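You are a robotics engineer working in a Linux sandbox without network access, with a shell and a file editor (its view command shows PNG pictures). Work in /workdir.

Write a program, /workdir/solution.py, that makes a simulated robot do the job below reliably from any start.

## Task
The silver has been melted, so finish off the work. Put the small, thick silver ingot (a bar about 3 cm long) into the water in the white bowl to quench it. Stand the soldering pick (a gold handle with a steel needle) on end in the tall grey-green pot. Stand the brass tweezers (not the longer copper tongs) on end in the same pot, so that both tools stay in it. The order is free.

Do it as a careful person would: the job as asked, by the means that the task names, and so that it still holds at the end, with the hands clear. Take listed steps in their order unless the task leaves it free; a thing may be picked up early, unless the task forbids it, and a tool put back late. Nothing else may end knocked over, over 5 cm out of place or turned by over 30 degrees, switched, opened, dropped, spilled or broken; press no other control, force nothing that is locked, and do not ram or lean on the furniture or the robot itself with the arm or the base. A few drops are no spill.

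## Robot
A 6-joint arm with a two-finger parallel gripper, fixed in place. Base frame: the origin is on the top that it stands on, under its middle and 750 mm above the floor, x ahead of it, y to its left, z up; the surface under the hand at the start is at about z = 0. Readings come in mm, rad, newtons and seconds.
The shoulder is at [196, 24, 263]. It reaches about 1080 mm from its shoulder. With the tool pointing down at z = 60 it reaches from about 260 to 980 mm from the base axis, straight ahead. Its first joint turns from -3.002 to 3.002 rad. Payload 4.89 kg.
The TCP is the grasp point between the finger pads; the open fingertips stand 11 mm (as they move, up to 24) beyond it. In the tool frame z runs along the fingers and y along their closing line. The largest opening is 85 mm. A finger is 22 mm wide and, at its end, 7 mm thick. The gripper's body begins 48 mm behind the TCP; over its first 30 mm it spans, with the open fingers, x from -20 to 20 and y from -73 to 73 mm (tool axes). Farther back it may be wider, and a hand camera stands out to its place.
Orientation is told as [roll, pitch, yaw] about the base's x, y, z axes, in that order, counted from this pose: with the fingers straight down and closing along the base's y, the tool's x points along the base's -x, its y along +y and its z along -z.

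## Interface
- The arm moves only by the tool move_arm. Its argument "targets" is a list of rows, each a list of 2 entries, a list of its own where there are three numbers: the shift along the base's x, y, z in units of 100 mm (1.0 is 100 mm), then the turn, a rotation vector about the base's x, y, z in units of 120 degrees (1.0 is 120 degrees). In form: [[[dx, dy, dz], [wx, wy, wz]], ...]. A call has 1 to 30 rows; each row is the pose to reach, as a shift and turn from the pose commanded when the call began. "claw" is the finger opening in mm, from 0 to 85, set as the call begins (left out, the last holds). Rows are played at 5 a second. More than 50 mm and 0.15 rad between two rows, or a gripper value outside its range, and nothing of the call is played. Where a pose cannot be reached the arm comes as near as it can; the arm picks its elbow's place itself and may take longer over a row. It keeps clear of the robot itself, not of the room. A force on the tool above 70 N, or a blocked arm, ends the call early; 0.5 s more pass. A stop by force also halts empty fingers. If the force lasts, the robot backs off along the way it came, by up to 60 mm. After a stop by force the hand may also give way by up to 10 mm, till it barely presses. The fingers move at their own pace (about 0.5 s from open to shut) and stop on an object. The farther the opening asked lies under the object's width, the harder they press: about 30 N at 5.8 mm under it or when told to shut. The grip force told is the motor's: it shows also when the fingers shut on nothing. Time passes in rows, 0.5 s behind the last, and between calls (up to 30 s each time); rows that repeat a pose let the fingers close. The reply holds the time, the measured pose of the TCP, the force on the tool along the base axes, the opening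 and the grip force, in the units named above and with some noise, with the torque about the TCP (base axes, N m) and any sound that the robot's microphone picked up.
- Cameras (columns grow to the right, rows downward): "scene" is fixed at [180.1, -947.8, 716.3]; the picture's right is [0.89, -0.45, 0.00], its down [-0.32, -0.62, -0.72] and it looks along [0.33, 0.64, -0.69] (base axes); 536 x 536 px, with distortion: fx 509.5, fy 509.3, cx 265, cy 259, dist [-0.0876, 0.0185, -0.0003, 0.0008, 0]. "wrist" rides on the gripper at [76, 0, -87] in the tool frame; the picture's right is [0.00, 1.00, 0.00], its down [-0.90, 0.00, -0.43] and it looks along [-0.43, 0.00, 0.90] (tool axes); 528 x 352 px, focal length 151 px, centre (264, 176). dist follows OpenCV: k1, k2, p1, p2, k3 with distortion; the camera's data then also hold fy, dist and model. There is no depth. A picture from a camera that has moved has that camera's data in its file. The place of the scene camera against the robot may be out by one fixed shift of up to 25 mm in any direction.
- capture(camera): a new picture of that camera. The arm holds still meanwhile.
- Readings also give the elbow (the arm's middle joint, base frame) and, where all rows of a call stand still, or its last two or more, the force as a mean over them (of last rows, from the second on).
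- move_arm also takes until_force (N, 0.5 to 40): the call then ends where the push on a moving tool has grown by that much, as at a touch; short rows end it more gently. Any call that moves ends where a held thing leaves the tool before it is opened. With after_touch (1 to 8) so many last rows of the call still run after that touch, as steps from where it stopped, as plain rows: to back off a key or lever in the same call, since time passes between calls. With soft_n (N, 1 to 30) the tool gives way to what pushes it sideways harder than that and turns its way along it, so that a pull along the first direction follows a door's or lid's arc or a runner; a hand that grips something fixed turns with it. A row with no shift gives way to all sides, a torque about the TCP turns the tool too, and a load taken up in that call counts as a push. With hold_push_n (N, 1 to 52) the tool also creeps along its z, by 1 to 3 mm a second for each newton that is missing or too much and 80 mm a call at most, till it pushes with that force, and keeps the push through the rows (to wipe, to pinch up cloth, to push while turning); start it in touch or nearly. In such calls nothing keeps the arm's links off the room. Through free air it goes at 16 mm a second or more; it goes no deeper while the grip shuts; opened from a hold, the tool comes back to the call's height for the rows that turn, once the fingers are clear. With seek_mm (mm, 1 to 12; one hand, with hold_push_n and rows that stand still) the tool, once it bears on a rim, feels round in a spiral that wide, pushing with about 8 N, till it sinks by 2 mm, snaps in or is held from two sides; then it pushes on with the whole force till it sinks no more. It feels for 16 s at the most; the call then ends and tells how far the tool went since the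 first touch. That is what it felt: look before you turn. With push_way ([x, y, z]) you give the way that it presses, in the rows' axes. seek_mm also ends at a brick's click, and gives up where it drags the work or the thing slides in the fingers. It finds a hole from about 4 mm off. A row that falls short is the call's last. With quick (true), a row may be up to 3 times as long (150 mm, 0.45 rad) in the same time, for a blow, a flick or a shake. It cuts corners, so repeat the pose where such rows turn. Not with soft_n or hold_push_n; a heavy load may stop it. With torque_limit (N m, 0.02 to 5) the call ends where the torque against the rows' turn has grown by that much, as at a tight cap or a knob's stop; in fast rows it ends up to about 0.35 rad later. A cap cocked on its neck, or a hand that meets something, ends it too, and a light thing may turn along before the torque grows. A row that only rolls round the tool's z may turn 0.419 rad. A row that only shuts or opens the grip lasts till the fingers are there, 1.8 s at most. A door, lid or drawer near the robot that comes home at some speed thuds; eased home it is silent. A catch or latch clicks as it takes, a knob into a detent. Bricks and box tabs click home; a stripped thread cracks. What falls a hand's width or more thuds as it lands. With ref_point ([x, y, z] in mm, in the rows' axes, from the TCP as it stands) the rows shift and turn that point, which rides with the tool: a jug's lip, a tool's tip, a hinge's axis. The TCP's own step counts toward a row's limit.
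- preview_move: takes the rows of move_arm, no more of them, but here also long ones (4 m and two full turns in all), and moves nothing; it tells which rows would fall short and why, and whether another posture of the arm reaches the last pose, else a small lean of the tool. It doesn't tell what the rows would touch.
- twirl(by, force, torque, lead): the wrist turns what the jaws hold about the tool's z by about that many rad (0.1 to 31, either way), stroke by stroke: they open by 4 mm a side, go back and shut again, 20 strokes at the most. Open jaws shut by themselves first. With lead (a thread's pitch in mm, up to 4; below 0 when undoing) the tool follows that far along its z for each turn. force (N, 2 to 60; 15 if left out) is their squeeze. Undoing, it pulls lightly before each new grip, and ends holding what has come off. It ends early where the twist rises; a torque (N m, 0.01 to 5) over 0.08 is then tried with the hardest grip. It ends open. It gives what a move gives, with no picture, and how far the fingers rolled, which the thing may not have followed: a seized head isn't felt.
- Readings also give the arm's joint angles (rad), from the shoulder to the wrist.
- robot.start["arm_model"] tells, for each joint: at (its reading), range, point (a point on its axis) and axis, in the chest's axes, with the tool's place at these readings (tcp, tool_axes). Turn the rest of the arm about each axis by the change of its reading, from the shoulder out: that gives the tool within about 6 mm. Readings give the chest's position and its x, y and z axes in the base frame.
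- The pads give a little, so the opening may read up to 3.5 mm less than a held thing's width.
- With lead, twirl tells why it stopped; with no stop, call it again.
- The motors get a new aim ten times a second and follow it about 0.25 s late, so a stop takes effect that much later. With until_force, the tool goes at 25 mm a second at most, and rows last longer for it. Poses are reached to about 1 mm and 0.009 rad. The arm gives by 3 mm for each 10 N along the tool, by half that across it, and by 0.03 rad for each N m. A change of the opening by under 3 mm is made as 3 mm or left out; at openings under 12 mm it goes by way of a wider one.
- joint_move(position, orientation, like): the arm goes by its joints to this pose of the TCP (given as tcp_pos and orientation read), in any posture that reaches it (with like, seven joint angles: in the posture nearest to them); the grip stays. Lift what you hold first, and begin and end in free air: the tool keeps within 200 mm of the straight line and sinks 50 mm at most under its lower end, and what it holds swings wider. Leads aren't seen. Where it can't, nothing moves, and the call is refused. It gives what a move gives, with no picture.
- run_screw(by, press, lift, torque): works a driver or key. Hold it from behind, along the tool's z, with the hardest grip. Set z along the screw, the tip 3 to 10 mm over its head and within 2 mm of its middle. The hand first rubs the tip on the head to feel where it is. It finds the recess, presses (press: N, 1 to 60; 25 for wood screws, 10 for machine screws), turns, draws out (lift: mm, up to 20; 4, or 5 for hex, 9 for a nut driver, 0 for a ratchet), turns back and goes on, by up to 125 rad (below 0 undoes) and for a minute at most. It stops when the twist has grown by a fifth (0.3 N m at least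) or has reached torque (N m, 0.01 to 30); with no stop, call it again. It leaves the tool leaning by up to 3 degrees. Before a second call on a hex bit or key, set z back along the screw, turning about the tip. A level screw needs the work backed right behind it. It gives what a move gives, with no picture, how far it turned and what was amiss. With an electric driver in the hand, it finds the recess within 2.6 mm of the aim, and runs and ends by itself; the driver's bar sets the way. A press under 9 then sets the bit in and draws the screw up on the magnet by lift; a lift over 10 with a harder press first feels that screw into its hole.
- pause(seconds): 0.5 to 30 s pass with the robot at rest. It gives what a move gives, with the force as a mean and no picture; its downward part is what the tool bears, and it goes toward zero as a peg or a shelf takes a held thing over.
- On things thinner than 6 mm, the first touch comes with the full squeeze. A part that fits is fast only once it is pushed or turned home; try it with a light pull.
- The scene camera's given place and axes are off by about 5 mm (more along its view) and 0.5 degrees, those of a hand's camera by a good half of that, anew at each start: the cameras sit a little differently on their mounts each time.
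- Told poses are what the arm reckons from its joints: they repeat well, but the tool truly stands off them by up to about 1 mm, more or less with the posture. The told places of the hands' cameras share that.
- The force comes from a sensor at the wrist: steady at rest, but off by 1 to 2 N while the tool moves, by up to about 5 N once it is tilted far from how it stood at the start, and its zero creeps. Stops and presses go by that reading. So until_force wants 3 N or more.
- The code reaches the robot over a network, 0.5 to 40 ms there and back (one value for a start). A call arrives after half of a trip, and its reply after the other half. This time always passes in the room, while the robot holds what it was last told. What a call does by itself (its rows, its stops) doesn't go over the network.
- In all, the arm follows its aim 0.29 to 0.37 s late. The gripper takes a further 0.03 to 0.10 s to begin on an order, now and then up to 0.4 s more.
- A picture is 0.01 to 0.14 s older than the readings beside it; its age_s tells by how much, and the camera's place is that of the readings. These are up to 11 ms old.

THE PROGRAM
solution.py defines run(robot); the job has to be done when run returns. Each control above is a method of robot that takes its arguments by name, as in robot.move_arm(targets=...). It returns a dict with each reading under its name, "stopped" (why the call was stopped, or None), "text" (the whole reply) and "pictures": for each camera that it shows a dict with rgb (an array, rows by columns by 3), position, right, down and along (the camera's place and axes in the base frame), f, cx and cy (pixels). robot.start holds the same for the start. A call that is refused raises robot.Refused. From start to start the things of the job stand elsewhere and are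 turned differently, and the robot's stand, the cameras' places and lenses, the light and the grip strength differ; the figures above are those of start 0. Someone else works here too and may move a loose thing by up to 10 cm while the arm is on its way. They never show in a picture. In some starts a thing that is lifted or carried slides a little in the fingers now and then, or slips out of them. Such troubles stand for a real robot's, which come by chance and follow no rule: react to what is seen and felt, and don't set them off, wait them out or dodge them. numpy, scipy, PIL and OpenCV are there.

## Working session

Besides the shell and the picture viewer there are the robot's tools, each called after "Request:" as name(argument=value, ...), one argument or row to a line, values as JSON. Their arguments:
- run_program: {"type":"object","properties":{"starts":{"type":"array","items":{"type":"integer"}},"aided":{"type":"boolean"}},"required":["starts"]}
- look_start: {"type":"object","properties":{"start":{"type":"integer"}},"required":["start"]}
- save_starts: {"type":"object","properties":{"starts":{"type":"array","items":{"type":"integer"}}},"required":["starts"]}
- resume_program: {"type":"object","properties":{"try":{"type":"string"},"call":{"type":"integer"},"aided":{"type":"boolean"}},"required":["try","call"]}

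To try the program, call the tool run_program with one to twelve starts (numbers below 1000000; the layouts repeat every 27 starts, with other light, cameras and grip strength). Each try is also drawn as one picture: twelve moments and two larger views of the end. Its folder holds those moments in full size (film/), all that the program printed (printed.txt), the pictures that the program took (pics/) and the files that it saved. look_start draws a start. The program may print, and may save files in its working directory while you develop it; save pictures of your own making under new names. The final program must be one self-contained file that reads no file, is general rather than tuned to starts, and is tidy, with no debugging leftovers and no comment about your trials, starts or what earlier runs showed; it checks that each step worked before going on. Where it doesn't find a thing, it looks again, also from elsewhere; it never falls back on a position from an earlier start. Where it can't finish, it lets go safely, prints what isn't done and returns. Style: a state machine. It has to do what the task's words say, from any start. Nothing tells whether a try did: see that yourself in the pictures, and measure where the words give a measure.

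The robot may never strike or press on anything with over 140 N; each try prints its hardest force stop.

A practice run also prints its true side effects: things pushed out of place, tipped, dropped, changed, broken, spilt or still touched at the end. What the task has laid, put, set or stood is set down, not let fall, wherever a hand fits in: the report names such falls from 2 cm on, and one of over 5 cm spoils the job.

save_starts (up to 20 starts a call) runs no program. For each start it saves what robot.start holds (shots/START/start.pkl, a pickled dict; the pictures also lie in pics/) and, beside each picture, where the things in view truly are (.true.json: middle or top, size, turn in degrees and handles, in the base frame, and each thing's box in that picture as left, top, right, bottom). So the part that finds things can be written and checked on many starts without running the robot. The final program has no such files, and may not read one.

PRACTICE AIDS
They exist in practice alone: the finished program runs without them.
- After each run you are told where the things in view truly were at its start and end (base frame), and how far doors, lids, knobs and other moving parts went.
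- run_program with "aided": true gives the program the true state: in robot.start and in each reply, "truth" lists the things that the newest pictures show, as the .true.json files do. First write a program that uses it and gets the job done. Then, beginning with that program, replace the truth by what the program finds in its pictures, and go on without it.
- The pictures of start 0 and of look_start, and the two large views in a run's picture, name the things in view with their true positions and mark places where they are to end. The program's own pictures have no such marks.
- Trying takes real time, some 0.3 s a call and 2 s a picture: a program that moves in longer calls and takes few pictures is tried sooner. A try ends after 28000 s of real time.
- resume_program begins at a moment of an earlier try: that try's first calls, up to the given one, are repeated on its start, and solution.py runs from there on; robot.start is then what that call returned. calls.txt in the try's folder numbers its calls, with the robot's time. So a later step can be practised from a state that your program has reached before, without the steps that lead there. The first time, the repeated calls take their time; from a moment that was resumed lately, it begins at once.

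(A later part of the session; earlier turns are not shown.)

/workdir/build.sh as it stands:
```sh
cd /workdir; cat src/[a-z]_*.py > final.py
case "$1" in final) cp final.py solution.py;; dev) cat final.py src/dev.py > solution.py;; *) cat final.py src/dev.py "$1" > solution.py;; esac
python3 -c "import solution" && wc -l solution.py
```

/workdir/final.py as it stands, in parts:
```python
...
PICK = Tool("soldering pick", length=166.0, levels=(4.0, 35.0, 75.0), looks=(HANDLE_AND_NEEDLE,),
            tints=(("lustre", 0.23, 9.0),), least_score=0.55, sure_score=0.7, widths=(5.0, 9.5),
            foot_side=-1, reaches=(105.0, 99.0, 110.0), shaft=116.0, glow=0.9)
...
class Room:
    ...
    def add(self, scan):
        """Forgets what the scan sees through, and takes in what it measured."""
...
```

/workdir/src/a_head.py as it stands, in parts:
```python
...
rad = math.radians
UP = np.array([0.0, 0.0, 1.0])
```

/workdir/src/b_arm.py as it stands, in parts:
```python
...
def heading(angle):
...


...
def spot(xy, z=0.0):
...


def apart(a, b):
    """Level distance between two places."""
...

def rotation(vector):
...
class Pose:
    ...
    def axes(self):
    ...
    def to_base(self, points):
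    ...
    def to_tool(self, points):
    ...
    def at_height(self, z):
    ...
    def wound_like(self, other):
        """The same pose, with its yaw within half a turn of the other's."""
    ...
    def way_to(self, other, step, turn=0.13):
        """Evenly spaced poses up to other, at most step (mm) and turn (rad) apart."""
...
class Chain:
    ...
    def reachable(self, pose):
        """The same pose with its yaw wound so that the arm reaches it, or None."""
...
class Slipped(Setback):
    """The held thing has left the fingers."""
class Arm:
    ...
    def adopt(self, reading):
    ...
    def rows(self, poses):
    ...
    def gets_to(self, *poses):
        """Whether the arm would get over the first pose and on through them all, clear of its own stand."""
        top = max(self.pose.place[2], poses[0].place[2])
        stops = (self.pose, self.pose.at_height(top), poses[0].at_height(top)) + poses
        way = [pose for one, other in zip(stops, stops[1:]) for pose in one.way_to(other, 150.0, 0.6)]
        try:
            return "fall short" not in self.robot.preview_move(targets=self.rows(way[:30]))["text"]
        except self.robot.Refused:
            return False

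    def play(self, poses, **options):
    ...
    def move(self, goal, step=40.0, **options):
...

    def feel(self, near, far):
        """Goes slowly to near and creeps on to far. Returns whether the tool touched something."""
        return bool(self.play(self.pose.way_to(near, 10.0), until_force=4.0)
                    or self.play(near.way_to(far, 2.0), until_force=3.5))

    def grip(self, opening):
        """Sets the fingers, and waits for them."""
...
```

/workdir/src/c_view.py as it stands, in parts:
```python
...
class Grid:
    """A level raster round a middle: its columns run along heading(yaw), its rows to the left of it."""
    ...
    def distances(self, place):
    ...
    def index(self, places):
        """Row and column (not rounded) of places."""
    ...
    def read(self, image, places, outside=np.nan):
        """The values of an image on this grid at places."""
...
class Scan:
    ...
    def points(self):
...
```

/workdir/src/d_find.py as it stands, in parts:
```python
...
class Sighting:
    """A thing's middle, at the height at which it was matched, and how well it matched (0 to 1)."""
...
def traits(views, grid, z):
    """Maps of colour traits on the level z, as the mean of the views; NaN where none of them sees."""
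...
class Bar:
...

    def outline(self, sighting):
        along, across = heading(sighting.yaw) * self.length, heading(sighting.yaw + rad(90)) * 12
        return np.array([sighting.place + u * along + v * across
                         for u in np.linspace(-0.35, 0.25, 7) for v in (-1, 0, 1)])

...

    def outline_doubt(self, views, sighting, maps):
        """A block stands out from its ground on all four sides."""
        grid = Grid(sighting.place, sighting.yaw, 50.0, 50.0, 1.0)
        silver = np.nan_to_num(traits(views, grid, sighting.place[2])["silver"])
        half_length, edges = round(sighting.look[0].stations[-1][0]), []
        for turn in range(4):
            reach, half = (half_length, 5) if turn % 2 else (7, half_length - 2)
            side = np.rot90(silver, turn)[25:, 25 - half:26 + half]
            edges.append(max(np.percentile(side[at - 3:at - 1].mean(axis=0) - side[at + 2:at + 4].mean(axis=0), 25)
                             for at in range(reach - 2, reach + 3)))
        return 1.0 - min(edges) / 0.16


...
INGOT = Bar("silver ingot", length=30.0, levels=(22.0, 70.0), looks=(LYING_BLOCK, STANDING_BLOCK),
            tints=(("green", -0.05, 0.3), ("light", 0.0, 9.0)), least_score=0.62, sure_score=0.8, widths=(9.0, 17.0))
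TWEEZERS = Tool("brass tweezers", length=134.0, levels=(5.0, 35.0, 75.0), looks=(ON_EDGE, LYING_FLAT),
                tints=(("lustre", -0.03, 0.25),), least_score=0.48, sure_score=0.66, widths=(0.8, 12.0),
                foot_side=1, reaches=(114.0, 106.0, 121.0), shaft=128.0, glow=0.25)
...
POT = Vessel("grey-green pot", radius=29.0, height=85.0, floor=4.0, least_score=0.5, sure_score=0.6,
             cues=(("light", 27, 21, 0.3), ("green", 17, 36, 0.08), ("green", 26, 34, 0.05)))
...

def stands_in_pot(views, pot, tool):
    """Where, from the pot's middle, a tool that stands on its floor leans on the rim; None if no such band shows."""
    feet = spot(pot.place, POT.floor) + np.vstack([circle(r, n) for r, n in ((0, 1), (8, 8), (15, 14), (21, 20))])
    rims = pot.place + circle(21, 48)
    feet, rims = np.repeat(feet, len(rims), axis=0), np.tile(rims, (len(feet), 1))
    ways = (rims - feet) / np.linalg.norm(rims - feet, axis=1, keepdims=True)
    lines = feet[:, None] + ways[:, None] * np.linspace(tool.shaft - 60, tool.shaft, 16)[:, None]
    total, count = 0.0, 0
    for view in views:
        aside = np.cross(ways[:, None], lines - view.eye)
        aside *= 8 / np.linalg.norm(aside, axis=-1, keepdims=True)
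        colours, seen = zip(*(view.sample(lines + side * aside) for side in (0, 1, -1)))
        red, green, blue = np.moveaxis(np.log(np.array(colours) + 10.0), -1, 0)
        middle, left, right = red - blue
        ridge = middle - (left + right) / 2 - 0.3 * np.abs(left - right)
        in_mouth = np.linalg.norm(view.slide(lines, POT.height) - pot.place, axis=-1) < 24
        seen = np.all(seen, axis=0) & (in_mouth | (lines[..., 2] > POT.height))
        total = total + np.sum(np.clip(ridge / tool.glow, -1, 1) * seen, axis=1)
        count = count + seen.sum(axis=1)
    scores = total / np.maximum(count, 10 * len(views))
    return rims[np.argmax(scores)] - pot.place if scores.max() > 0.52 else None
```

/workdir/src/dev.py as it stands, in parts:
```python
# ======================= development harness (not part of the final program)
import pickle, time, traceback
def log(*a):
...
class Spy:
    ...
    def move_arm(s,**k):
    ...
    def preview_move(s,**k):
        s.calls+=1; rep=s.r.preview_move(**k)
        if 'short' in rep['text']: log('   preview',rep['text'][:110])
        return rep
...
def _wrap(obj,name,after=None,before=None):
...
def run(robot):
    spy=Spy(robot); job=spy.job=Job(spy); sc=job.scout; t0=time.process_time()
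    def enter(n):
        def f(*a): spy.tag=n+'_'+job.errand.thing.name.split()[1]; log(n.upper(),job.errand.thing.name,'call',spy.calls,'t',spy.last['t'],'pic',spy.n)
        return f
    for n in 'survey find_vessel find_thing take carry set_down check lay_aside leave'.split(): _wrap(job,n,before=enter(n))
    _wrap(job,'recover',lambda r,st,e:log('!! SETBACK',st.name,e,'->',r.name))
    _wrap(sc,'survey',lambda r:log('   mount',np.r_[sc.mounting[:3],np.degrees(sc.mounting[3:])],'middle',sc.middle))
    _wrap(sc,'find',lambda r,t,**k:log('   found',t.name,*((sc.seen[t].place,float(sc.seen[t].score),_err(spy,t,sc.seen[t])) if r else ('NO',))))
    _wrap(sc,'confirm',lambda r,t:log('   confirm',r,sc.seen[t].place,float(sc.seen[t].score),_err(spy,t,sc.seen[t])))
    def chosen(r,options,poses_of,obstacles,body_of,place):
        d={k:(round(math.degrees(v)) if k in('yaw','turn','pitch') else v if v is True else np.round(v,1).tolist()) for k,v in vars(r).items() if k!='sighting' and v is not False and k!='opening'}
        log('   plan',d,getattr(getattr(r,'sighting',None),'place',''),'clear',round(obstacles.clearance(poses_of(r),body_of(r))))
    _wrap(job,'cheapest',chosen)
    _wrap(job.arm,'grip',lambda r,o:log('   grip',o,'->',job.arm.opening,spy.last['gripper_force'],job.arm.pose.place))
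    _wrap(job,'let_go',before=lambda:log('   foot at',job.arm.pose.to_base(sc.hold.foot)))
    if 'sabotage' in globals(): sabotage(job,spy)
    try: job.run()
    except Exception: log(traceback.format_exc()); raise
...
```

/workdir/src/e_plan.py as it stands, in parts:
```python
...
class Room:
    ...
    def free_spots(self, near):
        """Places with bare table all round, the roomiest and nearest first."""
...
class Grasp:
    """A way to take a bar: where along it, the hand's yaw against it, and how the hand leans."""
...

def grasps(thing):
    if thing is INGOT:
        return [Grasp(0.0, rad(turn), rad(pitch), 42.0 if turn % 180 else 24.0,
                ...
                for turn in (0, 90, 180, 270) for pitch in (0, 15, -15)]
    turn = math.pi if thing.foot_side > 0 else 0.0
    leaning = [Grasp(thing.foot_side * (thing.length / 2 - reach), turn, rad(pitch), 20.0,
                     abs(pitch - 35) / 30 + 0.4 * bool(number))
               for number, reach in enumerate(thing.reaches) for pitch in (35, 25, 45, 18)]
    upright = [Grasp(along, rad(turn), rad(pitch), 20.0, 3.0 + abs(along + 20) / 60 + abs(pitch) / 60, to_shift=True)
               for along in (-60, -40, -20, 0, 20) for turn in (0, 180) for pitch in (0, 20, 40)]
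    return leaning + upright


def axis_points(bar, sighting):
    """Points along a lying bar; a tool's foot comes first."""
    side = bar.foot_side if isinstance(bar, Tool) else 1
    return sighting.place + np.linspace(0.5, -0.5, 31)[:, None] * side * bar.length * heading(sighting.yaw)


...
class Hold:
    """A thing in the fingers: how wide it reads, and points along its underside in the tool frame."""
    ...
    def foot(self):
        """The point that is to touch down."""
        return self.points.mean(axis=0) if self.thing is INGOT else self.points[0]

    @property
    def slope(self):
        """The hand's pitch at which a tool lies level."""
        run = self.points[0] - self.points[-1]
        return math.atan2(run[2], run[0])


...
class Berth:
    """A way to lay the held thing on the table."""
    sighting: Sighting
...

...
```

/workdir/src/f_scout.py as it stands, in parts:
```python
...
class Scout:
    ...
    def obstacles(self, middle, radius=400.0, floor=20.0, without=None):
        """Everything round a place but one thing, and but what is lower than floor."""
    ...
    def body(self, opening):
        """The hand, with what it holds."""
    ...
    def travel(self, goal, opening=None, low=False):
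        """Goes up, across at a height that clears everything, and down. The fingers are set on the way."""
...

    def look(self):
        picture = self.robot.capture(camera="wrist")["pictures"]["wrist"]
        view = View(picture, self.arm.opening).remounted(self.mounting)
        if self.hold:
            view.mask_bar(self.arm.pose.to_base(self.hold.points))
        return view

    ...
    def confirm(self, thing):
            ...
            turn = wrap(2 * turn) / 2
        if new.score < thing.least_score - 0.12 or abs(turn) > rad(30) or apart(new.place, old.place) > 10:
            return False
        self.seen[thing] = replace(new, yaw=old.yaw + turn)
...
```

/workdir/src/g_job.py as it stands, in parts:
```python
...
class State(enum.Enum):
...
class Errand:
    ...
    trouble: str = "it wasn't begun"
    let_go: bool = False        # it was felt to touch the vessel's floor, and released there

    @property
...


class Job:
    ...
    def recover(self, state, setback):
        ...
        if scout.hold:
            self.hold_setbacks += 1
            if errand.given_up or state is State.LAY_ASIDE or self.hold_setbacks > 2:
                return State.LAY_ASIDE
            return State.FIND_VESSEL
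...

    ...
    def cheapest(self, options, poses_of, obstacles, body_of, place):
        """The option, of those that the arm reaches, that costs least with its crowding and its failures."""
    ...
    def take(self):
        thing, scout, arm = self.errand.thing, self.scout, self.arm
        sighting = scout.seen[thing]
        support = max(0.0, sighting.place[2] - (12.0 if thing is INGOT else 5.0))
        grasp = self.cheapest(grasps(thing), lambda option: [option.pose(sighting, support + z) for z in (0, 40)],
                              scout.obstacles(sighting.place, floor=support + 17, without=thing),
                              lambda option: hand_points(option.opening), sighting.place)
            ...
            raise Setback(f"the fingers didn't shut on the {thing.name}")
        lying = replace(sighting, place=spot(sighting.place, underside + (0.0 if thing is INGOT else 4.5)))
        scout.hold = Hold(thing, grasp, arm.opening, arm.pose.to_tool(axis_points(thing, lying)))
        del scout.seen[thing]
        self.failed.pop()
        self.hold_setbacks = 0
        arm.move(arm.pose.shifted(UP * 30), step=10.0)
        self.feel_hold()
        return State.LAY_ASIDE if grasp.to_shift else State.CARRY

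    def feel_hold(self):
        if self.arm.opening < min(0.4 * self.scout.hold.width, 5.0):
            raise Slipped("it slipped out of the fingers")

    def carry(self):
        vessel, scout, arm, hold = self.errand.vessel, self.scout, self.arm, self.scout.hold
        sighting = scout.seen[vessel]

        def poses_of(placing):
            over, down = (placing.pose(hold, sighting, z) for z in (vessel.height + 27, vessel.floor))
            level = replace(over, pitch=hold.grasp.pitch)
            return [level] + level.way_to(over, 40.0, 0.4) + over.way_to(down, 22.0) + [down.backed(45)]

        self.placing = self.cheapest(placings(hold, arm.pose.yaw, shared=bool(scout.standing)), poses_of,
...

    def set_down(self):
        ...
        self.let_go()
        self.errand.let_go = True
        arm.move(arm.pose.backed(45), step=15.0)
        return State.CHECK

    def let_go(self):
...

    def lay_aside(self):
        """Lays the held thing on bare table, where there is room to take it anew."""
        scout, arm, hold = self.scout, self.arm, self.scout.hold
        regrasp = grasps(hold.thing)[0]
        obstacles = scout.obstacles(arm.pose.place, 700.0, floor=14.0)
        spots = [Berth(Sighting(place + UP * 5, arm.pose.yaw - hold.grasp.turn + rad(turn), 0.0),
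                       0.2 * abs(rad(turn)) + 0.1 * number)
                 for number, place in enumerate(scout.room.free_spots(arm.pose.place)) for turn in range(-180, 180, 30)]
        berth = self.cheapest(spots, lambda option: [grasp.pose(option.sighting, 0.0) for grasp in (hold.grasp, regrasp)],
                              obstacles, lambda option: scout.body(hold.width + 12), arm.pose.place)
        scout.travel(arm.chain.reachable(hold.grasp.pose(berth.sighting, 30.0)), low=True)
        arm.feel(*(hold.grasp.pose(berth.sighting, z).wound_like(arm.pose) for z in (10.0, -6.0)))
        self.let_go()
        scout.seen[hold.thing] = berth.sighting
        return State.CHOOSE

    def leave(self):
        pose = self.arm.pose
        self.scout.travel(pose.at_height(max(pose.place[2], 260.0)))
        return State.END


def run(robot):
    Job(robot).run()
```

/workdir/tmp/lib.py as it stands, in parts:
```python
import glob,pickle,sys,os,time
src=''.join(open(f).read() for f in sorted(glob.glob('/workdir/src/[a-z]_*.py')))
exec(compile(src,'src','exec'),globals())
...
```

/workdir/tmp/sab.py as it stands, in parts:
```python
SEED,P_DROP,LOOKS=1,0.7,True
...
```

```bash
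cd /workdir && cat > tmp/ed.py <<'EOF'
def sub(f,a,b):
    f='/workdir/src/'+f; s=open(f).read(); assert s.count(a)==1,(f,a,s.count(a)); open(f,'w').write(s.replace(a,b))
A,B,C,D,E,F,G='a_head.py','b_arm.py','c_view.py','d_find.py','e_plan.py','f_scout.py','g_job.py'
EOF
python3 - <<'EOF'
exec(open('/workdir/tmp/ed.py').read())
sub(B,'''        """Whether the arm would get over the first pose and on through them all, clear of its own stand."""
        top = max(self.pose.place[2], poses[0].place[2])
        stops = (self.pose, self.pose.at_height(top), poses[0].at_height(top)) + poses
        way = [pose for one, other in zip(stops, stops[1:]) for pose in one.way_to(other, 150.0, 0.6)]
        try:
            return "fall short" not in self.robot.preview_move(targets=self.rows(way[:30]))["text"]
        except self.robot.Refused:
            return False
''','''        """Whether the arm would get over the first pose and on through them all without meeting
        the robot itself. One call's rows can't turn by more than half a turn."""
        start = self.pose
        top = max(start.place[2], poses[0].place[2])
        stops = [replace(pose, yaw=np.clip(pose.yaw, start.yaw - 3.0, start.yaw + 3.0))
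                 for pose in (start, start.at_height(top), poses[0].at_height(top), *poses)]
        way = [pose for one, other in zip(stops, stops[1:]) for pose in one.way_to(other, 150.0, 0.6)]
        try:
            return "would meet" not in self.robot.preview_move(targets=self.rows(way[:30]))["text"]
        except self.robot.Refused:
            return False
''')
sub(B,'''    def feel(self, near, far):
        """Goes slowly to near and creeps on to far. Returns whether the tool touched something."""
        return bool(self.play(self.pose.way_to(near, 10.0), until_force=4.0)
                    or self.play(near.way_to(far, 2.0), until_force=3.5))
''','''    def ease(self, goal):
        """Goes slowly to goal. Returns whether the tool touched something."""
        return bool(self.play(self.pose.way_to(goal, 10.0), until_force=4.0))

    def feel(self, near, far):
        """Goes slowly to near and creeps on to far. Returns whether the tool touched something."""
        return self.ease(near) or bool(self.play(near.way_to(far, 2.0), until_force=3.5))
''')
sub(D,'''def stands_in_pot(''','''def crosses_mouth(view, pot, foot, yaw):
    """Whether a held tool, dipped into the pot, shows as a line in front of its smooth inside."""
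    across = heading(yaw + rad(90))
    grid = Grid(pot.place + ((foot - pot.place) @ across) * across + 3 * heading(yaw), yaw, 16.0, 19.0, 0.5)
    maps, kernel = traits([view], grid, POT.height), np.r_[-0.5, np.zeros(4), 1.0, np.zeros(4), -0.5]
    ridge = sum(weight * np.abs(ndimage.correlate1d(maps[name].mean(axis=1), kernel, mode="nearest"))
                for name, weight in (("light", 1.0), ("green", 3.0)))
    inside = ndimage.binary_erosion(np.all(grid.distances(pot.place) < 20, axis=1), iterations=3)
    return bool(np.any(ridge[inside] > 0.2))


def stands_in_pot(''')
sub(D,'''    def outline(self, sighting):
        along, across =''','''    def support(self, sighting):
        """The height of what it lies on."""
        return max(0.0, sighting.place[2] - 12.0)

    def outline(self, sighting):
        along, across =''')
sub(D,'''    def outline_doubt(self, views, sighting, maps):
        """A tool has''','''    def support(self, sighting):
        return max(0.0, sighting.place[2] - 5.0)

    def outline_doubt(self, views, sighting, maps):
        """A tool has''')
sub(E,'''def grasps(thing):
    if thing is INGOT:''','''def grasps(thing, flat=False):
    """Ways to take a thing. Tweezers that lie flat give a hold only where their blades stand apart."""
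    if thing is INGOT:''')
sub(E,'''    turn = math.pi if thing.foot_side > 0 else 0.0
    leaning = [Grasp(thing.foot_side * (thing.length / 2 - reach), turn, rad(pitch), 20.0,
                     abs(pitch - 35) / 30 + 0.4 * bool(number))
               for number, reach in enumerate(thing.reaches) for pitch in (35, 25, 45, 18)]
    upright = [Grasp(along, rad(turn), rad(pitch), 20.0, 3.0 + abs(along + 20) / 60 + abs(pitch) / 60, to_shift=True)
               for along in (-60, -40, -20, 0, 20) for turn in (0, 180) for pitch in (0, 20, 40)]
    return leaning + upright
''','''    side, reaches = (-thing.foot_side, (98.0, 103.0)) if flat else (thing.foot_side, thing.reaches)
    leaning = [Grasp(side * (thing.length / 2 - reach), math.pi * (side > 0), rad(pitch), 20.0,
                     abs(pitch - 35) / 30 + 0.4 * bool(number))
               for number, reach in enumerate(reaches) for pitch in (35, 25, 45, 18)]
    upright = [Grasp(along, rad(turn), rad(pitch), 20.0, 4.5 + abs(along + 20) / 60 + pitch / 60, to_shift=True)
               for along in (-60, -40, -20, 0, 20)[3 * flat:] for turn in (0, 180) for pitch in (0, 20, 40)]
    return leaning + upright
''')
sub(E,'''    """Points along a lying bar; a tool's foot comes first."""
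    side = bar.foot_side if isinstance(bar, Tool) else 1
    return sighting.place + np.linspace(0.5, -0.5, 31)[:, None] * side * bar.length * heading(sighting.yaw)
''','''    """Points along a lying bar."""
    return sighting.place + np.linspace(0.5, -0.5, 31)[:, None] * bar.length * heading(sighting.yaw)
''')
sub(E,'''        """The point that is to touch down."""
        return self.points.mean(axis=0) if self.thing is INGOT else self.points[0]
''','''        """The point that is to touch down: the ingot's middle, or a tool's end on the camera's side."""
        return self.points.mean(axis=0) if self.thing is INGOT else self.points[np.argmax(self.points[:, 0])]
''')
sub(E,'''        run = self.points[0] - self.points[-1]
''','''        run = self.foot - self.points.mean(axis=0)
''')
sub(E,'''    """A way to lay the held thing on the table."""''','''    """A way to lay the held thing down."""''')
sub(F,'''    def look(self):''','''    def look(self, at_hold=False):''')
sub(F,'''        if self.hold:
            view.mask_bar''','''        if self.hold and not at_hold:
            view.mask_bar''')
sub(F,'''        if new.score < thing.least_score - 0.12 or abs(turn) > rad(30) or apart(new.place, old.place) > 10:
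''','''        least = thing.least_score - 0.12 if apart(new.place, old.place) < 10 else old.score - 0.08
        if new.score < least or abs(turn) > rad(30):
''')
sub(G,'''    let_go: bool = False        # it was felt to touch the vessel's floor, and released there
''','''    origin: Sighting = None     # where it was first picked up
    flat: bool = False          # the fingers have just felt the tweezers lie on a blade
    doubts: int = 0             # how often the held tool didn't show in the pot's mouth
    let_go: bool = False        # it was felt to touch the vessel's floor, and released there
''')
sub(G,'''            self.hold_setbacks += 1
            if errand.given_up or state is State.LAY_ASIDE or self.hold_setbacks > 2:
''','''            self.hold_setbacks += 1
            if errand.given_up or state is State.LAY_ASIDE or self.hold_setbacks >= 2:
''')
sub(G,'''        thing, scout, arm = self.errand.thing, self.scout, self.arm
        sighting = scout.seen[thing]
        support = max(0.0, sighting.place[2] - (12.0 if thing is INGOT else 5.0))
        grasp = self.cheapest(grasps(thing), lambda option: [option.pose(sighting, support + z) for z in (0, 40)],
''','''        errand, thing, scout, arm = self.errand, self.errand.thing, self.scout, self.arm
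        sighting, flat, errand.flat = scout.seen[thing], errand.flat, False
        support = thing.support(sighting)
        grasp = self.cheapest(grasps(thing, flat),
                              lambda option: [option.pose(sighting, support + z) for z in (0, 40)],
''')
sub(G,'''        lying = replace(sighting, place=spot(sighting.place, underside + (0.0 if thing is INGOT else 4.5)))
        scout.hold = Hold(thing, grasp, arm.opening, arm.pose.to_tool(axis_points(thing, lying)))
        del scout.seen[thing]
        self.failed.pop()
        self.hold_setbacks = 0
''','''        self.failed.pop()
        if thing is TWEEZERS and arm.opening > 7 and not flat:
            arm.grip(grasp.opening)
            errand.flat = True
            return State.TAKE
        lying = replace(sighting, place=spot(sighting.place, underside + (0.0 if thing is INGOT else 4.5)))
        scout.hold = Hold(thing, grasp, arm.opening, arm.pose.to_tool(axis_points(thing, lying)))
        del scout.seen[thing]
        self.hold_setbacks = 0
        if errand.origin is None and not grasp.to_shift:
            errand.origin = sighting
''')
sub(G,'''        vessel, scout, arm, hold = self.errand.vessel, self.scout, self.arm, self.scout.hold
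        play = 8.0 if hold.thing is INGOT else 20.0
        over, near, far = (self.placing.pose(hold, scout.seen[vessel], z).wound_like(arm.pose)
                           for z in (vessel.height + 27, vessel.floor + play, vessel.floor - play))
        arm.move(over)
        touched = arm.feel(near, far)
        self.feel_hold()
''','''        errand, vessel, scout, arm, hold = self.errand, self.errand.vessel, self.scout, self.arm, self.scout.hold
        play = 8.0 if hold.thing is INGOT else 20.0
        over, dipped, near, far = (self.placing.pose(hold, scout.seen[vessel], z).wound_like(arm.pose) for z in
                                   (vessel.height + 27, vessel.height - 15, vessel.floor + play, vessel.floor - play))
        arm.move(over)
        touched = vessel is POT and arm.ease(dipped)
        if vessel is POT and not touched and errand.doubts < 2:
            if not crosses_mouth(scout.look(at_hold=True), scout.seen[POT], arm.pose.to_base(hold.foot), arm.pose.yaw):
                errand.doubts += 1
                arm.move(over, step=15.0)
                return State.LAY_ASIDE
        touched = touched or arm.feel(near, far)
        self.feel_hold()
''')
sub(G,'''        self.errand.let_go = True
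''','''        errand.let_go = True
''')
s=open('/workdir/src/g_job.py').read()
a,b=s.index('    def lay_aside'),s.index('    def leave')
s=s[:a]+'''    def lay_aside(self):
        """Lays the held thing back where it came from, or else on bare table, so as to take it anew."""
        errand, scout, arm, hold = self.errand, self.scout, self.arm, self.scout.hold
        thing, regrasp = hold.thing, grasps(hold.thing)[0]

        def pose_of(berth, z, grasp=hold.grasp):
            return grasp.pose(berth.sighting, thing.support(berth.sighting) + z)

        berths = [Berth(errand.origin, 0.0)] if errand.origin else []
        berths += [Berth(Sighting(place + UP * 5, arm.pose.yaw - hold.grasp.turn + rad(turn), 0.0),
                         4.0 + 0.2 * abs(rad(turn)) + 0.1 * number)
                   for number, place in enumerate(scout.room.free_spots(arm.pose.place))
                   for turn in range(-180, 180, 30)]
        floor = 17.0 + (thing.support(errand.origin) if errand.origin else 0.0)
        berth = self.cheapest(berths, lambda option: [pose_of(option, 0.0, regrasp), pose_of(option, 0.0)],
                              scout.obstacles(arm.pose.place, 700.0, floor),
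                              lambda option: scout.body(hold.width + 12), arm.pose.place)
        over = arm.chain.reachable(pose_of(berth, 60.0))
        scout.travel(replace(over, pitch=arm.pose.pitch), low=True)
        arm.move(over)
        arm.feel(*(pose_of(berth, z).wound_like(arm.pose) for z in (10.0, -6.0)))
        self.let_go()
        scout.seen[thing] = berth.sighting
        errand.setbacks, errand.trouble = errand.setbacks + 1, "it couldn't be held well"
        return State.CHOOSE

'''+s[b:]
open('/workdir/src/g_job.py','w').write(s)
EOF
sed -n '/def carry/,/def set_down/p' src/g_job.py | head -5
```

```text
    def carry(self):
        vessel, scout, arm, hold = self.errand.vessel, self.scout, self.arm, self.scout.hold
        sighting = scout.seen[vessel]

        def poses_of(placing):
```

```bash
cd /workdir && python3 - <<'EOF'
exec(open('/workdir/tmp/ed.py').read())
sub(G,'''        over = arm.chain.reachable(pose_of(berth, 60.0))
        scout.travel(replace(over, pitch=arm.pose.pitch), low=True)
        arm.move(over)
''','''        scout.travel(arm.chain.reachable(pose_of(berth, 45.0)), low=True)
''')
sub('dev.py','''        if 'short' in rep['text']: log(''','''        if 'meet' in rep['text']: log(''')
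sub('dev.py','''    _wrap(job,'let_go',''','''    _wrap(sys.modules[__name__] if __name__ in sys.modules else type('G',(),{'__getattr__':lambda s,k:globals()[k],'__setattr__':lambda s,k,v:globals().__setitem__(k,v)})(),'crosses_mouth',lambda r,*a:log('   mouth',r))
    _wrap(job,'let_go',''')
sub('dev.py','import pickle, time, traceback','import pickle, sys, time, traceback')
EOF
cat > tmp/sab2.py <<'EOF'

def sabotage(job,spy):
    """by start: roll the tweezers flat / pivot a tool in the fingers / pick first"""
    import zlib
    rng=np.random.default_rng(zlib.crc32(spy.start['pictures']['scene']['rgb'].tobytes())+SEED)
    arm,sc=job.arm,job.scout
    job.errands[0].done=True
    if rng.random()<0.5: job.errands[1:]=job.errands[:0:-1]; log('   SETBACK none: pick first')
    carry=job.carry; did=set()
    def carry2():
        h=sc.hold
        if h.thing is TWEEZERS and 'flat' not in did:
            did.add('flat'); run=arm.axes@(h.foot-h.points.mean(0)); run/=np.linalg.norm(run); s=rng.choice([-1,1])
            spy.move_arm(targets=[[[0,0,-0.01*k],(run*s*k*7/120).tolist()] for k in range(1,9)])
            z=[[[0,0,0],[0,0,0]]]; spy.move_arm(targets=z*3,claw=25)
            r=spy.move_arm(targets=[[[0,0,0.05*k],(-run*s*k*7/120).tolist()] for k in range(1,9)]); arm.adopt(r)
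            log('!! SETBACK (rolled flat)'); raise Slipped('rolled')
        if h.thing is PICK and 'pivot' not in did:
            did.add('pivot'); a=rad(rng.uniform(8,25)); c=np.array([0,0,21.]); 
            sc.hold=replace(h,points=(h.points-c)@rotation([0,a,0]).T+c); log('!! SETBACK (false hold)',round(math.degrees(a)))
        return carry()
    job.carry=carry2
EOF
(echo "SEED=1"; cat tmp/sab2.py) > tmp/sab.py; bash build.sh tmp/sab.py
```

```text
1544 solution.py
```

Request:
run_program(
  starts=[100,101,102,103,104,105],
  aided=true,
)

```text
start 100: the program ran to its end; ended at 869 s after 820 calls; force stops 0; side effects: brush pot tipped; brush pot was pushed out of place; picture: runs/018_start100/film.png
truly, at the start (base frame, mm): silver ingot middle [580.0, -640.0, 26.0], turned 0.0 degrees; quench bowl middle [705.0, -549.0, 23.0], turned 97.0 degrees; soldering pick middle [423.0, -516.0, 4.0], turned 133.0 degrees; brush pot middle [554.0, -363.0, 43.0], turned -91.0 degrees; brass tweezers middle [379.0, -510.0, 5.0], turned 136.0 degrees; third hand swivel middle [329.0, -340.0, 68.0], turned to 0.0 degrees (shut -80.0, open 80.0); third hand arm middle [299.0, -360.0, 69.0], turned to 0.0 degrees (shut -25.0, open 50.0); third hand jaw middle [261.0, -370.0, 76.0], turned to -0.0 degrees (shut 0.0, open 10.0); torch igniter button middle [675.0, -365.0, 147.0], slid to -0.0 (shut 0.0, open 5.0); silver star plate middle [424.0, -464.0, 0.0], turned 0.0 degrees; silver star plate middle [456.0, -486.0, 0.0], turned 0.0 degrees; silver star plate middle [485.0, -480.0, 0.0], turned 0.0 degrees; brass tweezers arm middle [373.0, -511.0, 5.0], turned to -0.0 degrees (shut 0.0, open 4.0); third hand stand middle [328.0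, -340.0, 31.0], turned 0.0 degrees; lilac case lid middle [503.0, -222.0, 72.0], turned to -0.0 degrees (shut 0.0, open 105.0); torch gas knob middle [700.0, -365.0, 125.0], turned to 0.0 degrees (shut 0.0, open 120.0)
truly, at the end (base frame, mm): silver ingot middle [580.0, -640.0, 26.0], turned 0.0 degrees; quench bowl middle [705.0, -549.0, 23.0], turned 97.0 degrees; soldering pick middle [423.0, -516.0, 4.0], turned 134.0 degrees; brush pot middle [533.0, -419.0, 29.0], turned -23.0 degrees; brass tweezers middle [519.0, -36.0, 2.0], turned -165.0 degrees; torch igniter button middle [674.0, -357.0, 147.0], slid to -0.0 (shut 0.0, open 5.0); torch gas knob middle [699.0, -363.0, 125.0], turned to 0.0 degrees (shut 0.0, open 120.0); butane blowtorch middle [659.0, -352.0, 72.0], turned -16.0 degrees; lilac case lid middle [503.0, -222.0, 72.0], turned to -0.0 degrees (shut 0.0, open 105.0); lilac case middle [503.0, -222.0, 34.0], turned 0.0 degrees; third hand swivel middle [329.0, -340.0, 68.0], turned to 0.0 degrees (shut -80.0, open 80.0); silver star plate middle [456.0, -486.0, 0.0], turned 0.0 degrees; silver star plate middle [424.0, -464.0, 0.0], turned 0.0 degrees; third hand arm middle [299.0, -360.0, 69.0], turned to 0.0 degrees (shut -25.0, open 50.0); steel heat shield middle [355.0, -239.0, 35.0], turned 0.0 degrees; third hand stand middle [328.0, -340.0, 31.0], turned 0.0 degrees
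truly, parts that move: third hand swivel turns from -80 (shut) to 80 (open) degrees: 0 at the start, 0 to 0 on the way, 0 at the end; third hand arm turns from -25 (shut) to 50 (open) degrees: 0 at the start, 0 to 0 on the way, 0 at the end; third hand jaw turns from 0 (shut) to 10 (open) degrees: -0 at the start, -0 to -0 on the way, -0 at the end; torch igniter button slides from 0 (shut) to 5 (open) mm: -0 at the start, -0 to -0 on the way, -0 at the end; brass tweezers arm turns from 0 (shut) to 4 (open) degrees: -0 at the start, -0 to 3.6 on the way, -0 at the end; lilac case lid turns from 0 (shut) to 105 (open) degrees: -0 at the start, -0 to -0 on the way, -0 at the end; torch gas knob turns from 0 (shut) to 120 (open) degrees: 0 at the start, 0 to 0 on the way, 0 at the end; first silver bezel strip bend turns from 0 (shut) to 80 (open) degrees: 0 at the start, 0 to 0 on the way, 0 at the end
Not done: the brass tweezers into the grey-green pot (it couldn't be held well).
Not done: the soldering pick into the grey-green pot (the grey-green pot wasn't found).

start 101: the program ran to its end; ended at 300 s after 223 calls; force stops 0; side effects: none; picture: runs/018_start101/film.png
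truly, at the start (base frame, mm): silver ingot middle [430.0, -640.0, 26.0], turned 0.0 degrees; quench bowl middle [559.0, -559.0, 23.0], turned 87.0 degrees; soldering pick middle [273.0, -516.0, 4.0], turned 133.0 degrees; brush pot middle [556.0, -450.0, 43.0], turned 15.0 degrees; brass tweezers middle [229.0, -510.0, 5.0], turned 136.0 degrees; torch igniter button middle [525.0, -365.0, 147.0], slid to -0.0 (shut 0.0, open 5.0); torch gas knob middle [550.0, -365.0, 125.0], turned to 0.0 degrees (shut 0.0, open 120.0); third hand swivel middle [179.0, -340.0, 68.0], turned to 0.0 degrees (shut -80.0, open 80.0); butane blowtorch middle [509.0, -365.0, 72.0], turned 0.0 degrees; third hand arm middle [149.0, -360.0, 69.0], turned to 0.0 degrees (shut -25.0, open 50.0); silver star plate middle [335.0, -480.0, 0.0], turned 0.0 degrees; silver star plate middle [306.0, -486.0, 0.0], turned 0.0 degrees; thin silver offcut middle [364.0, -503.0, 0.0], turned 0.0 degrees; silver star plate middle [274.0, -464.0, 0.0], turned 0.0 degrees; lilac case lid middle [353.0, -222.0, 72.0], turned to -0.0 degrees (shut 0.0, open 105.0); third hand jaw middle [111.0, -370.0, 76.0], turned to -0.0 degrees (shut 0.0, open 10.0)
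truly, at the end (base frame, mm): silver ingot middle [430.0, -640.0, 26.0], turned 0.0 degrees; quench bowl middle [559.0, -559.0, 23.0], turned 87.0 degrees; soldering pick middle [537.0, -454.0, 83.0], turned -148.0 degrees; brush pot middle [556.0, -450.0, 43.0], turned 15.0 degrees; brass tweezers middle [551.0, -457.0, 64.0], turned 24.0 degrees; torch igniter button middle [525.0, -365.0, 147.0], slid to -0.0 (shut 0.0, open 5.0); torch gas knob middle [550.0, -365.0, 125.0], turned to 0.0 degrees (shut 0.0, open 120.0); brass tweezers arm middle [551.0, -452.0, 61.0], turned to -0.0 degrees (shut 0.0, open 4.0); butane blowtorch middle [509.0, -365.0, 72.0], turned 0.0 degrees; narrow silver ring middle [630.0, -435.0, 7.0], turned 0.0 degrees; blackened silver ring middle [662.0, -440.0, 8.0], turned 0.0 degrees; wide silver ring middle [630.0, -390.0, 10.0], turned 0.0 degrees; felt tray middle [680.0, -410.0, 6.0], turned 0.0 degrees; silver sheet middle [720.0, -436.0, 5.0], turned 6.0 degrees; charcoal block middle [430.0, -640.0, 10.0], turned 0.0 degrees; silver disc middle [725.0, -387.0, 5.0], turned 0.0 degrees
truly, parts that move: torch igniter button slides from 0 (shut) to 5 (open) mm: -0 at the start, -0 to -0 on the way, -0 at the end; torch gas knob turns from 0 (shut) to 120 (open) degrees: 0 at the start, 0 to 0 on the way, 0 at the end; third hand swivel turns from -80 (shut) to 80 (open) degrees: 0 at the start, 0 to 0 on the way, 0 at the end; third hand arm turns from -25 (shut) to 50 (open) degrees: 0 at the start, 0 to 0 on the way, 0 at the end; lilac case lid turns from 0 (shut) to 105 (open) degrees: -0 at the start, -0 to -0 on the way, -0 at the end; third hand jaw turns from 0 (shut) to 10 (open) degrees: -0 at the start, -0 to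 -0 on the way, -0 at the end; fourth silver bezel strip bend turns from 0 (shut) to 80 (open) degrees: 0 at the start, 0 to 0 on the way, 0 at the end; third silver bezel strip bend turns from 0 (shut) to 80 (open) degrees: 0 at the start, 0 to 0 on the way, 0 at the end

start 102: the program ran to its end; ended at 394 s after 270 calls; force stops 0; side effects: none; picture: runs/018_start102/film.png
truly, at the start (base frame, mm): silver ingot middle [480.0, -640.0, 26.0], turned 0.0 degrees; quench bowl middle [606.0, -573.0, 23.0], turned 88.0 degrees; soldering pick middle [323.0, -516.0, 4.0], turned 133.0 degrees; brush pot middle [467.0, -401.0, 43.0], turned 175.0 degrees; brass tweezers middle [279.0, -510.0, 5.0], turned 136.0 degrees; torch igniter button middle [575.0, -365.0, 147.0], slid to -0.0 (shut 0.0, open 5.0); lilac case lid middle [403.0, -222.0, 72.0], turned to -0.0 degrees (shut 0.0, open 105.0); torch gas knob middle [600.0, -365.0, 125.0], turned to 0.0 degrees (shut 0.0, open 120.0); butane can middle [700.0, -180.0, 83.0], turned 0.0 degrees; lilac case middle [403.0, -222.0, 34.0], turned 0.0 degrees; butane blowtorch middle [559.0, -365.0, 72.0], turned 0.0 degrees; steel heat shield middle [255.0, -239.0, 35.0], turned 0.0 degrees; third hand swivel middle [229.0, -340.0, 68.0], turned to 0.0 degrees (shut -80.0, open 80.0); wide silver ring middle [680.0, -390.0, 10.0], turned 0.0 degrees; ring cone middle [800.0, -200.0, 39.0], turned 0.0 degrees; third hand arm middle [199.0, -360.0, 69.0], turned to 0.0 degrees (shut -25.0, open 50.0)
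truly, at the end (base frame, mm): silver ingot middle [480.0, -640.0, 26.0], turned 0.0 degrees; quench bowl middle [606.0, -573.0, 23.0], turned 88.0 degrees; soldering pick middle [478.0, -384.0, 84.0], turned 80.0 degrees; brush pot middle [467.0, -401.0, 43.0], turned 175.0 degrees; brass tweezers middle [468.0, -387.0, 70.0], turned 119.0 degrees; torch igniter button middle [572.0, -357.0, 147.0], slid to -0.0 (shut 0.0, open 5.0); brass tweezers arm middle [467.0, -382.0, 73.0], turned to -0.0 degrees (shut 0.0, open 4.0); torch gas knob middle [594.0, -369.0, 125.0], turned to 0.0 degrees (shut 0.0, open 120.0); butane blowtorch middle [558.0, -350.0, 72.0], turned -28.0 degrees; lilac case lid middle [403.0, -222.0, 72.0], turned to -0.0 degrees (shut 0.0, open 105.0); silver star plate middle [385.0, -480.0, 0.0], turned 0.0 degrees; third hand swivel middle [229.0, -340.0, 68.0], turned to 0.0 degrees (shut -80.0, open 80.0); lilac case middle [403.0, -222.0, 34.0], turned 0.0 degrees; silver star plate middle [356.0, -486.0, 0.0], turned 0.0 degrees; silver star plate middle [324.0, -464.0, 0.0], turned 0.0 degrees; third hand arm middle [199.0, -360.0, 69.0], turned to 0.0 degrees (shut -25.0, open 50.0)
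truly, parts that move: torch igniter button slides from 0 (shut) to 5 (open) mm: -0 at the start, -0 to -0 on the way, -0 at the end; lilac case lid turns from 0 (shut) to 105 (open) degrees: -0 at the start, -0 to -0 on the way, -0 at the end; torch gas knob turns from 0 (shut) to 120 (open) degrees: 0 at the start, 0 to 0 on the way, 0 at the end; third hand swivel turns from -80 (shut) to 80 (open) degrees: 0 at the start, 0 to 0 on the way, 0 at the end; third hand arm turns from -25 (shut) to 50 (open) degrees: 0 at the start, 0 to 0 on the way, 0 at the end; brass tweezers arm turns from 0 (shut) to 4 (open) degrees: -0 at the start, -0 to 0.1 on the way, -0 at the end; third hand jaw turns from 0 (shut) to 10 (open) degrees: -0 at the start, -0 to -0 on the way, -0 at the end; first silver bezel strip bend turns from 0 (shut) to 80 (open) degrees: 0 at the start, 0 to 0 on the way, 0 at the end

start 103: the program ran to its end; ended at 233 s after 168 calls; force stops 0; side effects: none; picture: runs/018_start103/film.png
truly, at the start (base frame, mm): silver ingot middle [480.0, -640.0, 26.0], turned 0.0 degrees; quench bowl middle [631.0, -549.0, 23.0], turned 116.0 degrees; soldering pick middle [323.0, -516.0, 4.0], turned 133.0 degrees; brush pot middle [486.0, -511.0, 43.0], turned 8.0 degrees; brass tweezers middle [279.0, -510.0, 5.0], turned 136.0 degrees; lilac case lid middle [403.0, -222.0, 72.0], turned to -0.0 degrees (shut 0.0, open 105.0); butane can middle [700.0, -180.0, 83.0], turned 0.0 degrees; torch igniter button middle [575.0, -365.0, 147.0], slid to -0.0 (shut 0.0, open 5.0); lilac case middle [403.0, -222.0, 34.0], turned 0.0 degrees; torch gas knob middle [600.0, -365.0, 125.0], turned to 0.0 degrees (shut 0.0, open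 120.0); butane blowtorch middle [559.0, -365.0, 72.0], turned 0.0 degrees; steel heat shield middle [255.0, -239.0, 35.0], turned 0.0 degrees; ring cone middle [800.0, -200.0, 39.0], turned 0.0 degrees
truly, at the end (base frame, mm): silver ingot middle [480.0, -640.0, 26.0], turned 0.0 degrees; quench bowl middle [631.0, -549.0, 23.0], turned 116.0 degrees; soldering pick middle [472.0, -498.0, 87.0], turned -144.0 degrees; brush pot middle [486.0, -511.0, 43.0], turned 8.0 degrees; brass tweezers middle [470.0, -508.0, 68.0], turned 168.0 degrees; brass tweezers arm middle [473.0, -509.0, 73.0], turned to -0.0 degrees (shut 0.0, open 4.0); torch igniter button middle [575.0, -365.0, 147.0], slid to -0.0 (shut 0.0, open 5.0); torch gas knob middle [600.0, -365.0, 125.0], turned to 0.0 degrees (shut 0.0, open 120.0); charcoal block middle [480.0, -640.0, 10.0], turned 0.0 degrees; silver star plate middle [385.0, -480.0, 0.0], turned 0.0 degrees; butane blowtorch middle [559.0, -365.0, 72.0], turned 0.0 degrees; fourth silver bezel strip bend middle [359.0, -592.0, 2.0], turned to 0.0 degrees (shut 0.0, open 80.0); silver star plate middle [356.0, -486.0, 0.0], turned 0.0 degrees; third silver bezel strip bend middle [346.0, -598.0, 1.0], turned to 0.0 degrees (shut 0.0, open 80.0); second silver bezel strip bend middle [330.0, -605.0, 0.0], turned to 0.0 degrees (shut 0.0, open 80.0); silver star plate middle [324.0, -464.0, 0.0], turned 0.0 degrees
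truly, parts that move: lilac case lid turns from 0 (shut) to 105 (open) degrees: -0 at the start, -0 to -0 on the way, -0 at the end; torch igniter button slides from 0 (shut) to 5 (open) mm: -0 at the start, -0 to -0 on the way, -0 at the end; torch gas knob turns from 0 (shut) to 120 (open) degrees: 0 at the start, 0 to 0 on the way, 0 at the end; fourth silver bezel strip bend turns from 0 (shut) to 80 (open) degrees: 0 at the start, 0 to 0 on the way, 0 at the end; third silver bezel strip bend turns from 0 (shut) to 80 (open) degrees: 0 at the start, 0 to 0 on the way, 0 at the end; second silver bezel strip bend turns from 0 (shut) to 80 (open) degrees: 0 at the start, 0 to 0 on the way, 0 at the end; brass tweezers arm turns from 0 (shut) to 4 (open) degrees: -0 at the start, -0 to 0.2 on the way, -0 at the end; first silver bezel strip bend turns from 0 (shut) to 80 (open) degrees: 0 at the start, 0 to 0 on the way, 0 at the end

start 104: the program ran to its end; ended at 3539 s after 2071 calls; force stops 0; side effects: none; picture: runs/018_start104/film.png
truly, at the start (base frame, mm): silver ingot middle [480.0, -640.0, 26.0], turned 0.0 degrees; quench bowl middle [611.0, -584.0, 23.0], turned -17.0 degrees; soldering pick middle [323.0, -516.0, 4.0], turned 133.0 degrees; brush pot middle [445.0, -524.0, 43.0], turned -35.0 degrees; brass tweezers middle [279.0, -510.0, 5.0], turned 136.0 degrees; lilac case lid middle [403.0, -222.0, 72.0], turned to -0.0 degrees (shut 0.0, open 105.0); torch igniter button middle [575.0, -365.0, 147.0], slid to -0.0 (shut 0.0, open 5.0); lilac case middle [403.0, -222.0, 34.0], turned 0.0 degrees; steel heat shield middle [255.0, -239.0, 35.0], turned 0.0 degrees; torch gas knob middle [600.0, -365.0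, 125.0], turned to 0.0 degrees (shut 0.0, open 120.0); third hand swivel middle [229.0, -340.0, 68.0], turned to 0.0 degrees (shut -80.0, open 80.0); butane blowtorch middle [559.0, -365.0, 72.0], turned 0.0 degrees; third hand arm middle [199.0, -360.0, 69.0], turned to 0.0 degrees (shut -25.0, open 50.0); butane can middle [700.0, -180.0, 83.0], turned 0.0 degrees
truly, at the end (base frame, mm): silver ingot middle [480.0, -640.0, 26.0], turned 0.0 degrees; quench bowl middle [611.0, -584.0, 23.0], turned -17.0 degrees; soldering pick middle [319.0, -520.0, 4.0], turned 136.0 degrees; brush pot middle [445.0, -530.0, 43.0], turned -26.0 degrees; brass tweezers middle [291.0, -500.0, 5.0], turned 138.0 degrees; soldering block middle [44.0, -542.0, 36.0], turned 21.0 degrees; soldering board middle [34.0, -499.0, 22.0], turned 0.0 degrees; third hand jaw middle [161.0, -370.0, 76.0], turned to -0.0 degrees (shut 0.0, open 10.0); wire rack middle [23.0, -507.0, 7.0], turned 0.0 degrees; clear pot middle [-43.0, -618.0, 39.0], turned 0.0 degrees; third hand arm middle [199.0, -360.0, 69.0], turned to 0.0 degrees (shut -25.0, open 50.0); steel stake middle [-85.0, -612.0, 55.0], turned 0.0 degrees; third hand swivel middle [229.0, -340.0, 68.0], turned to 0.0 degrees (shut -80.0, open 80.0); long silver offcut middle [269.0, -570.0, 0.0], turned 0.0 degrees; short silver offcut middle [272.0, -556.0, 0.0], turned 0.0 degrees; brass tweezers arm middle [285.0, -501.0, 5.0], turned to -0.0 degrees (shut 0.0, open 4.0)
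truly, parts that move: lilac case lid turns from 0 (shut) to 105 (open) degrees: -0 at the start, -0 to -0 on the way, -0 at the end; torch igniter button slides from 0 (shut) to 5 (open) mm: -0 at the start, -0 to -0 on the way, -0 at the end; torch gas knob turns from 0 (shut) to 120 (open) degrees: 0 at the start, 0 to 0 on the way, 0 at the end; third hand swivel turns from -80 (shut) to 80 (open) degrees: 0 at the start, 0 to 0 on the way, 0 at the end; third hand arm turns from -25 (shut) to 50 (open) degrees: 0 at the start, 0 to 0 on the way, 0 at the end; fourth silver bezel strip bend turns from 0 (shut) to 80 (open) degrees: 0 at the start, 0 to 0 on the way, 0 at the end; third silver bezel strip bend turns from 0 (shut) to 80 (open) degrees: 0 at the start, 0 to 0 on the way, 0 at the end; brass tweezers arm turns from 0 (shut) to 4 (open) degrees: -0 at the start, -0 to 3.6 on the way, -0 at the end
Not done: the soldering pick into the grey-green pot (the fingers didn't shut on the soldering pick).
Not done: the brass tweezers into the grey-green pot (the brass tweezers wasn't found).

start 105: the program ran to its end; ended at 853 s after 913 calls; force stops 0; side effects: brush pot tipped; brush pot was pushed out of place; picture: runs/018_start105/film.png
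truly, at the start (base frame, mm): silver ingot middle [480.0, -640.0, 26.0], turned 0.0 degrees; quench bowl middle [607.0, -637.0, 23.0], turned -179.0 degrees; soldering pick middle [323.0, -516.0, 4.0], turned 133.0 degrees; brush pot middle [510.0, -461.0, 43.0], turned 21.0 degrees; brass tweezers middle [279.0, -510.0, 5.0], turned 136.0 degrees; torch igniter button middle [575.0, -365.0, 147.0], slid to -0.0 (shut 0.0, open 5.0); torch gas knob middle [600.0, -365.0, 125.0], turned to 0.0 degrees (shut 0.0, open 120.0); butane blowtorch middle [559.0, -365.0, 72.0], turned 0.0 degrees; lilac case lid middle [403.0, -222.0, 72.0], turned to -0.0 degrees (shut 0.0, open 105.0); lilac case middle [403.0, -222.0, 34.0], turned 0.0 degrees; butane can middle [700.0, -180.0, 83.0], turned 0.0 degrees; wide silver ring middle [680.0, -390.0, 10.0], turned 0.0 degrees; narrow silver ring middle [680.0, -435.0, 7.0], turned 0.0 degrees; silver star plate middle [385.0, -480.0, 0.0], turned 0.0 degrees; thin silver offcut middle [414.0, -503.0, 0.0], turned 0.0 degrees; third hand swivel middle [229.0, -340.0, 68.0], turned to 0.0 degrees (shut -80.0, open 80.0)
truly, at the end (base frame, mm): silver ingot middle [480.0, -640.0, 26.0], turned 0.0 degrees; quench bowl middle [607.0, -637.0, 23.0], turned -179.0 degrees; soldering pick middle [322.0, -517.0, 4.0], turned 134.0 degrees; brush pot middle [516.0, -509.0, 29.0], turned 31.0 degrees; brass tweezers middle [279.0, -510.0, 5.0], turned 136.0 degrees; torch igniter button middle [575.0, -365.0, 147.0], slid to -0.0 (shut 0.0, open 5.0); torch gas knob middle [600.0, -365.0, 125.0], turned to 0.0 degrees (shut 0.0, open 120.0); butane blowtorch middle [559.0, -365.0, 72.0], turned 0.0 degrees; narrow silver ring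 middle [680.0, -435.0, 7.0], turned 0.0 degrees; blackened silver ring middle [712.0, -440.0, 8.0], turned 0.0 degrees; wide silver ring middle [680.0, -390.0, 10.0], turned 0.0 degrees; felt tray middle [730.0, -410.0, 6.0], turned 0.0 degrees; silver sheet middle [770.0, -436.0, 5.0], turned 6.0 degrees; silver disc middle [775.0, -387.0, 5.0], turned 0.0 degrees; steel bench block middle [800.0, -600.0, 10.0], turned 4.0 degrees; sponge middle [860.0, -400.0, 16.0]
truly, parts that move: torch igniter button slides from 0 (shut) to 5 (open) mm: -0 at the start, -0 to -0 on the way, -0 at the end; torch gas knob turns from 0 (shut) to 120 (open) degrees: 0 at the start, 0 to 0 on the way, 0 at the end; lilac case lid turns from 0 (shut) to 105 (open) degrees: -0 at the start, -0 to -0 on the way, -0 at the end; third hand swivel turns from -80 (shut) to 80 (open) degrees: 0 at the start, 0 to 0 on the way, 0 at the end; fourth silver bezel strip bend turns from 0 (shut) to 80 (open) degrees: 0 at the start, 0 to 0 on the way, 0 at the end; third silver bezel strip bend turns from 0 (shut) to 80 (open) degrees: 0 at the start, 0 to 0 on the way, 0 at the end; brass tweezers arm turns from 0 (shut) to 4 (open) degrees: -0 at the start, -0 to -0 on the way, -0 at the end; first silver bezel strip bend turns from 0 (shut) to 80 (open) degrees: 0 at the start, 0 to 0 on the way, 0 at the end
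Not done: the soldering pick into the grey-green pot (the grey-green pot wasn't found).
Not done: the brass tweezers into the grey-green pot (the grey-green pot wasn't found).
```

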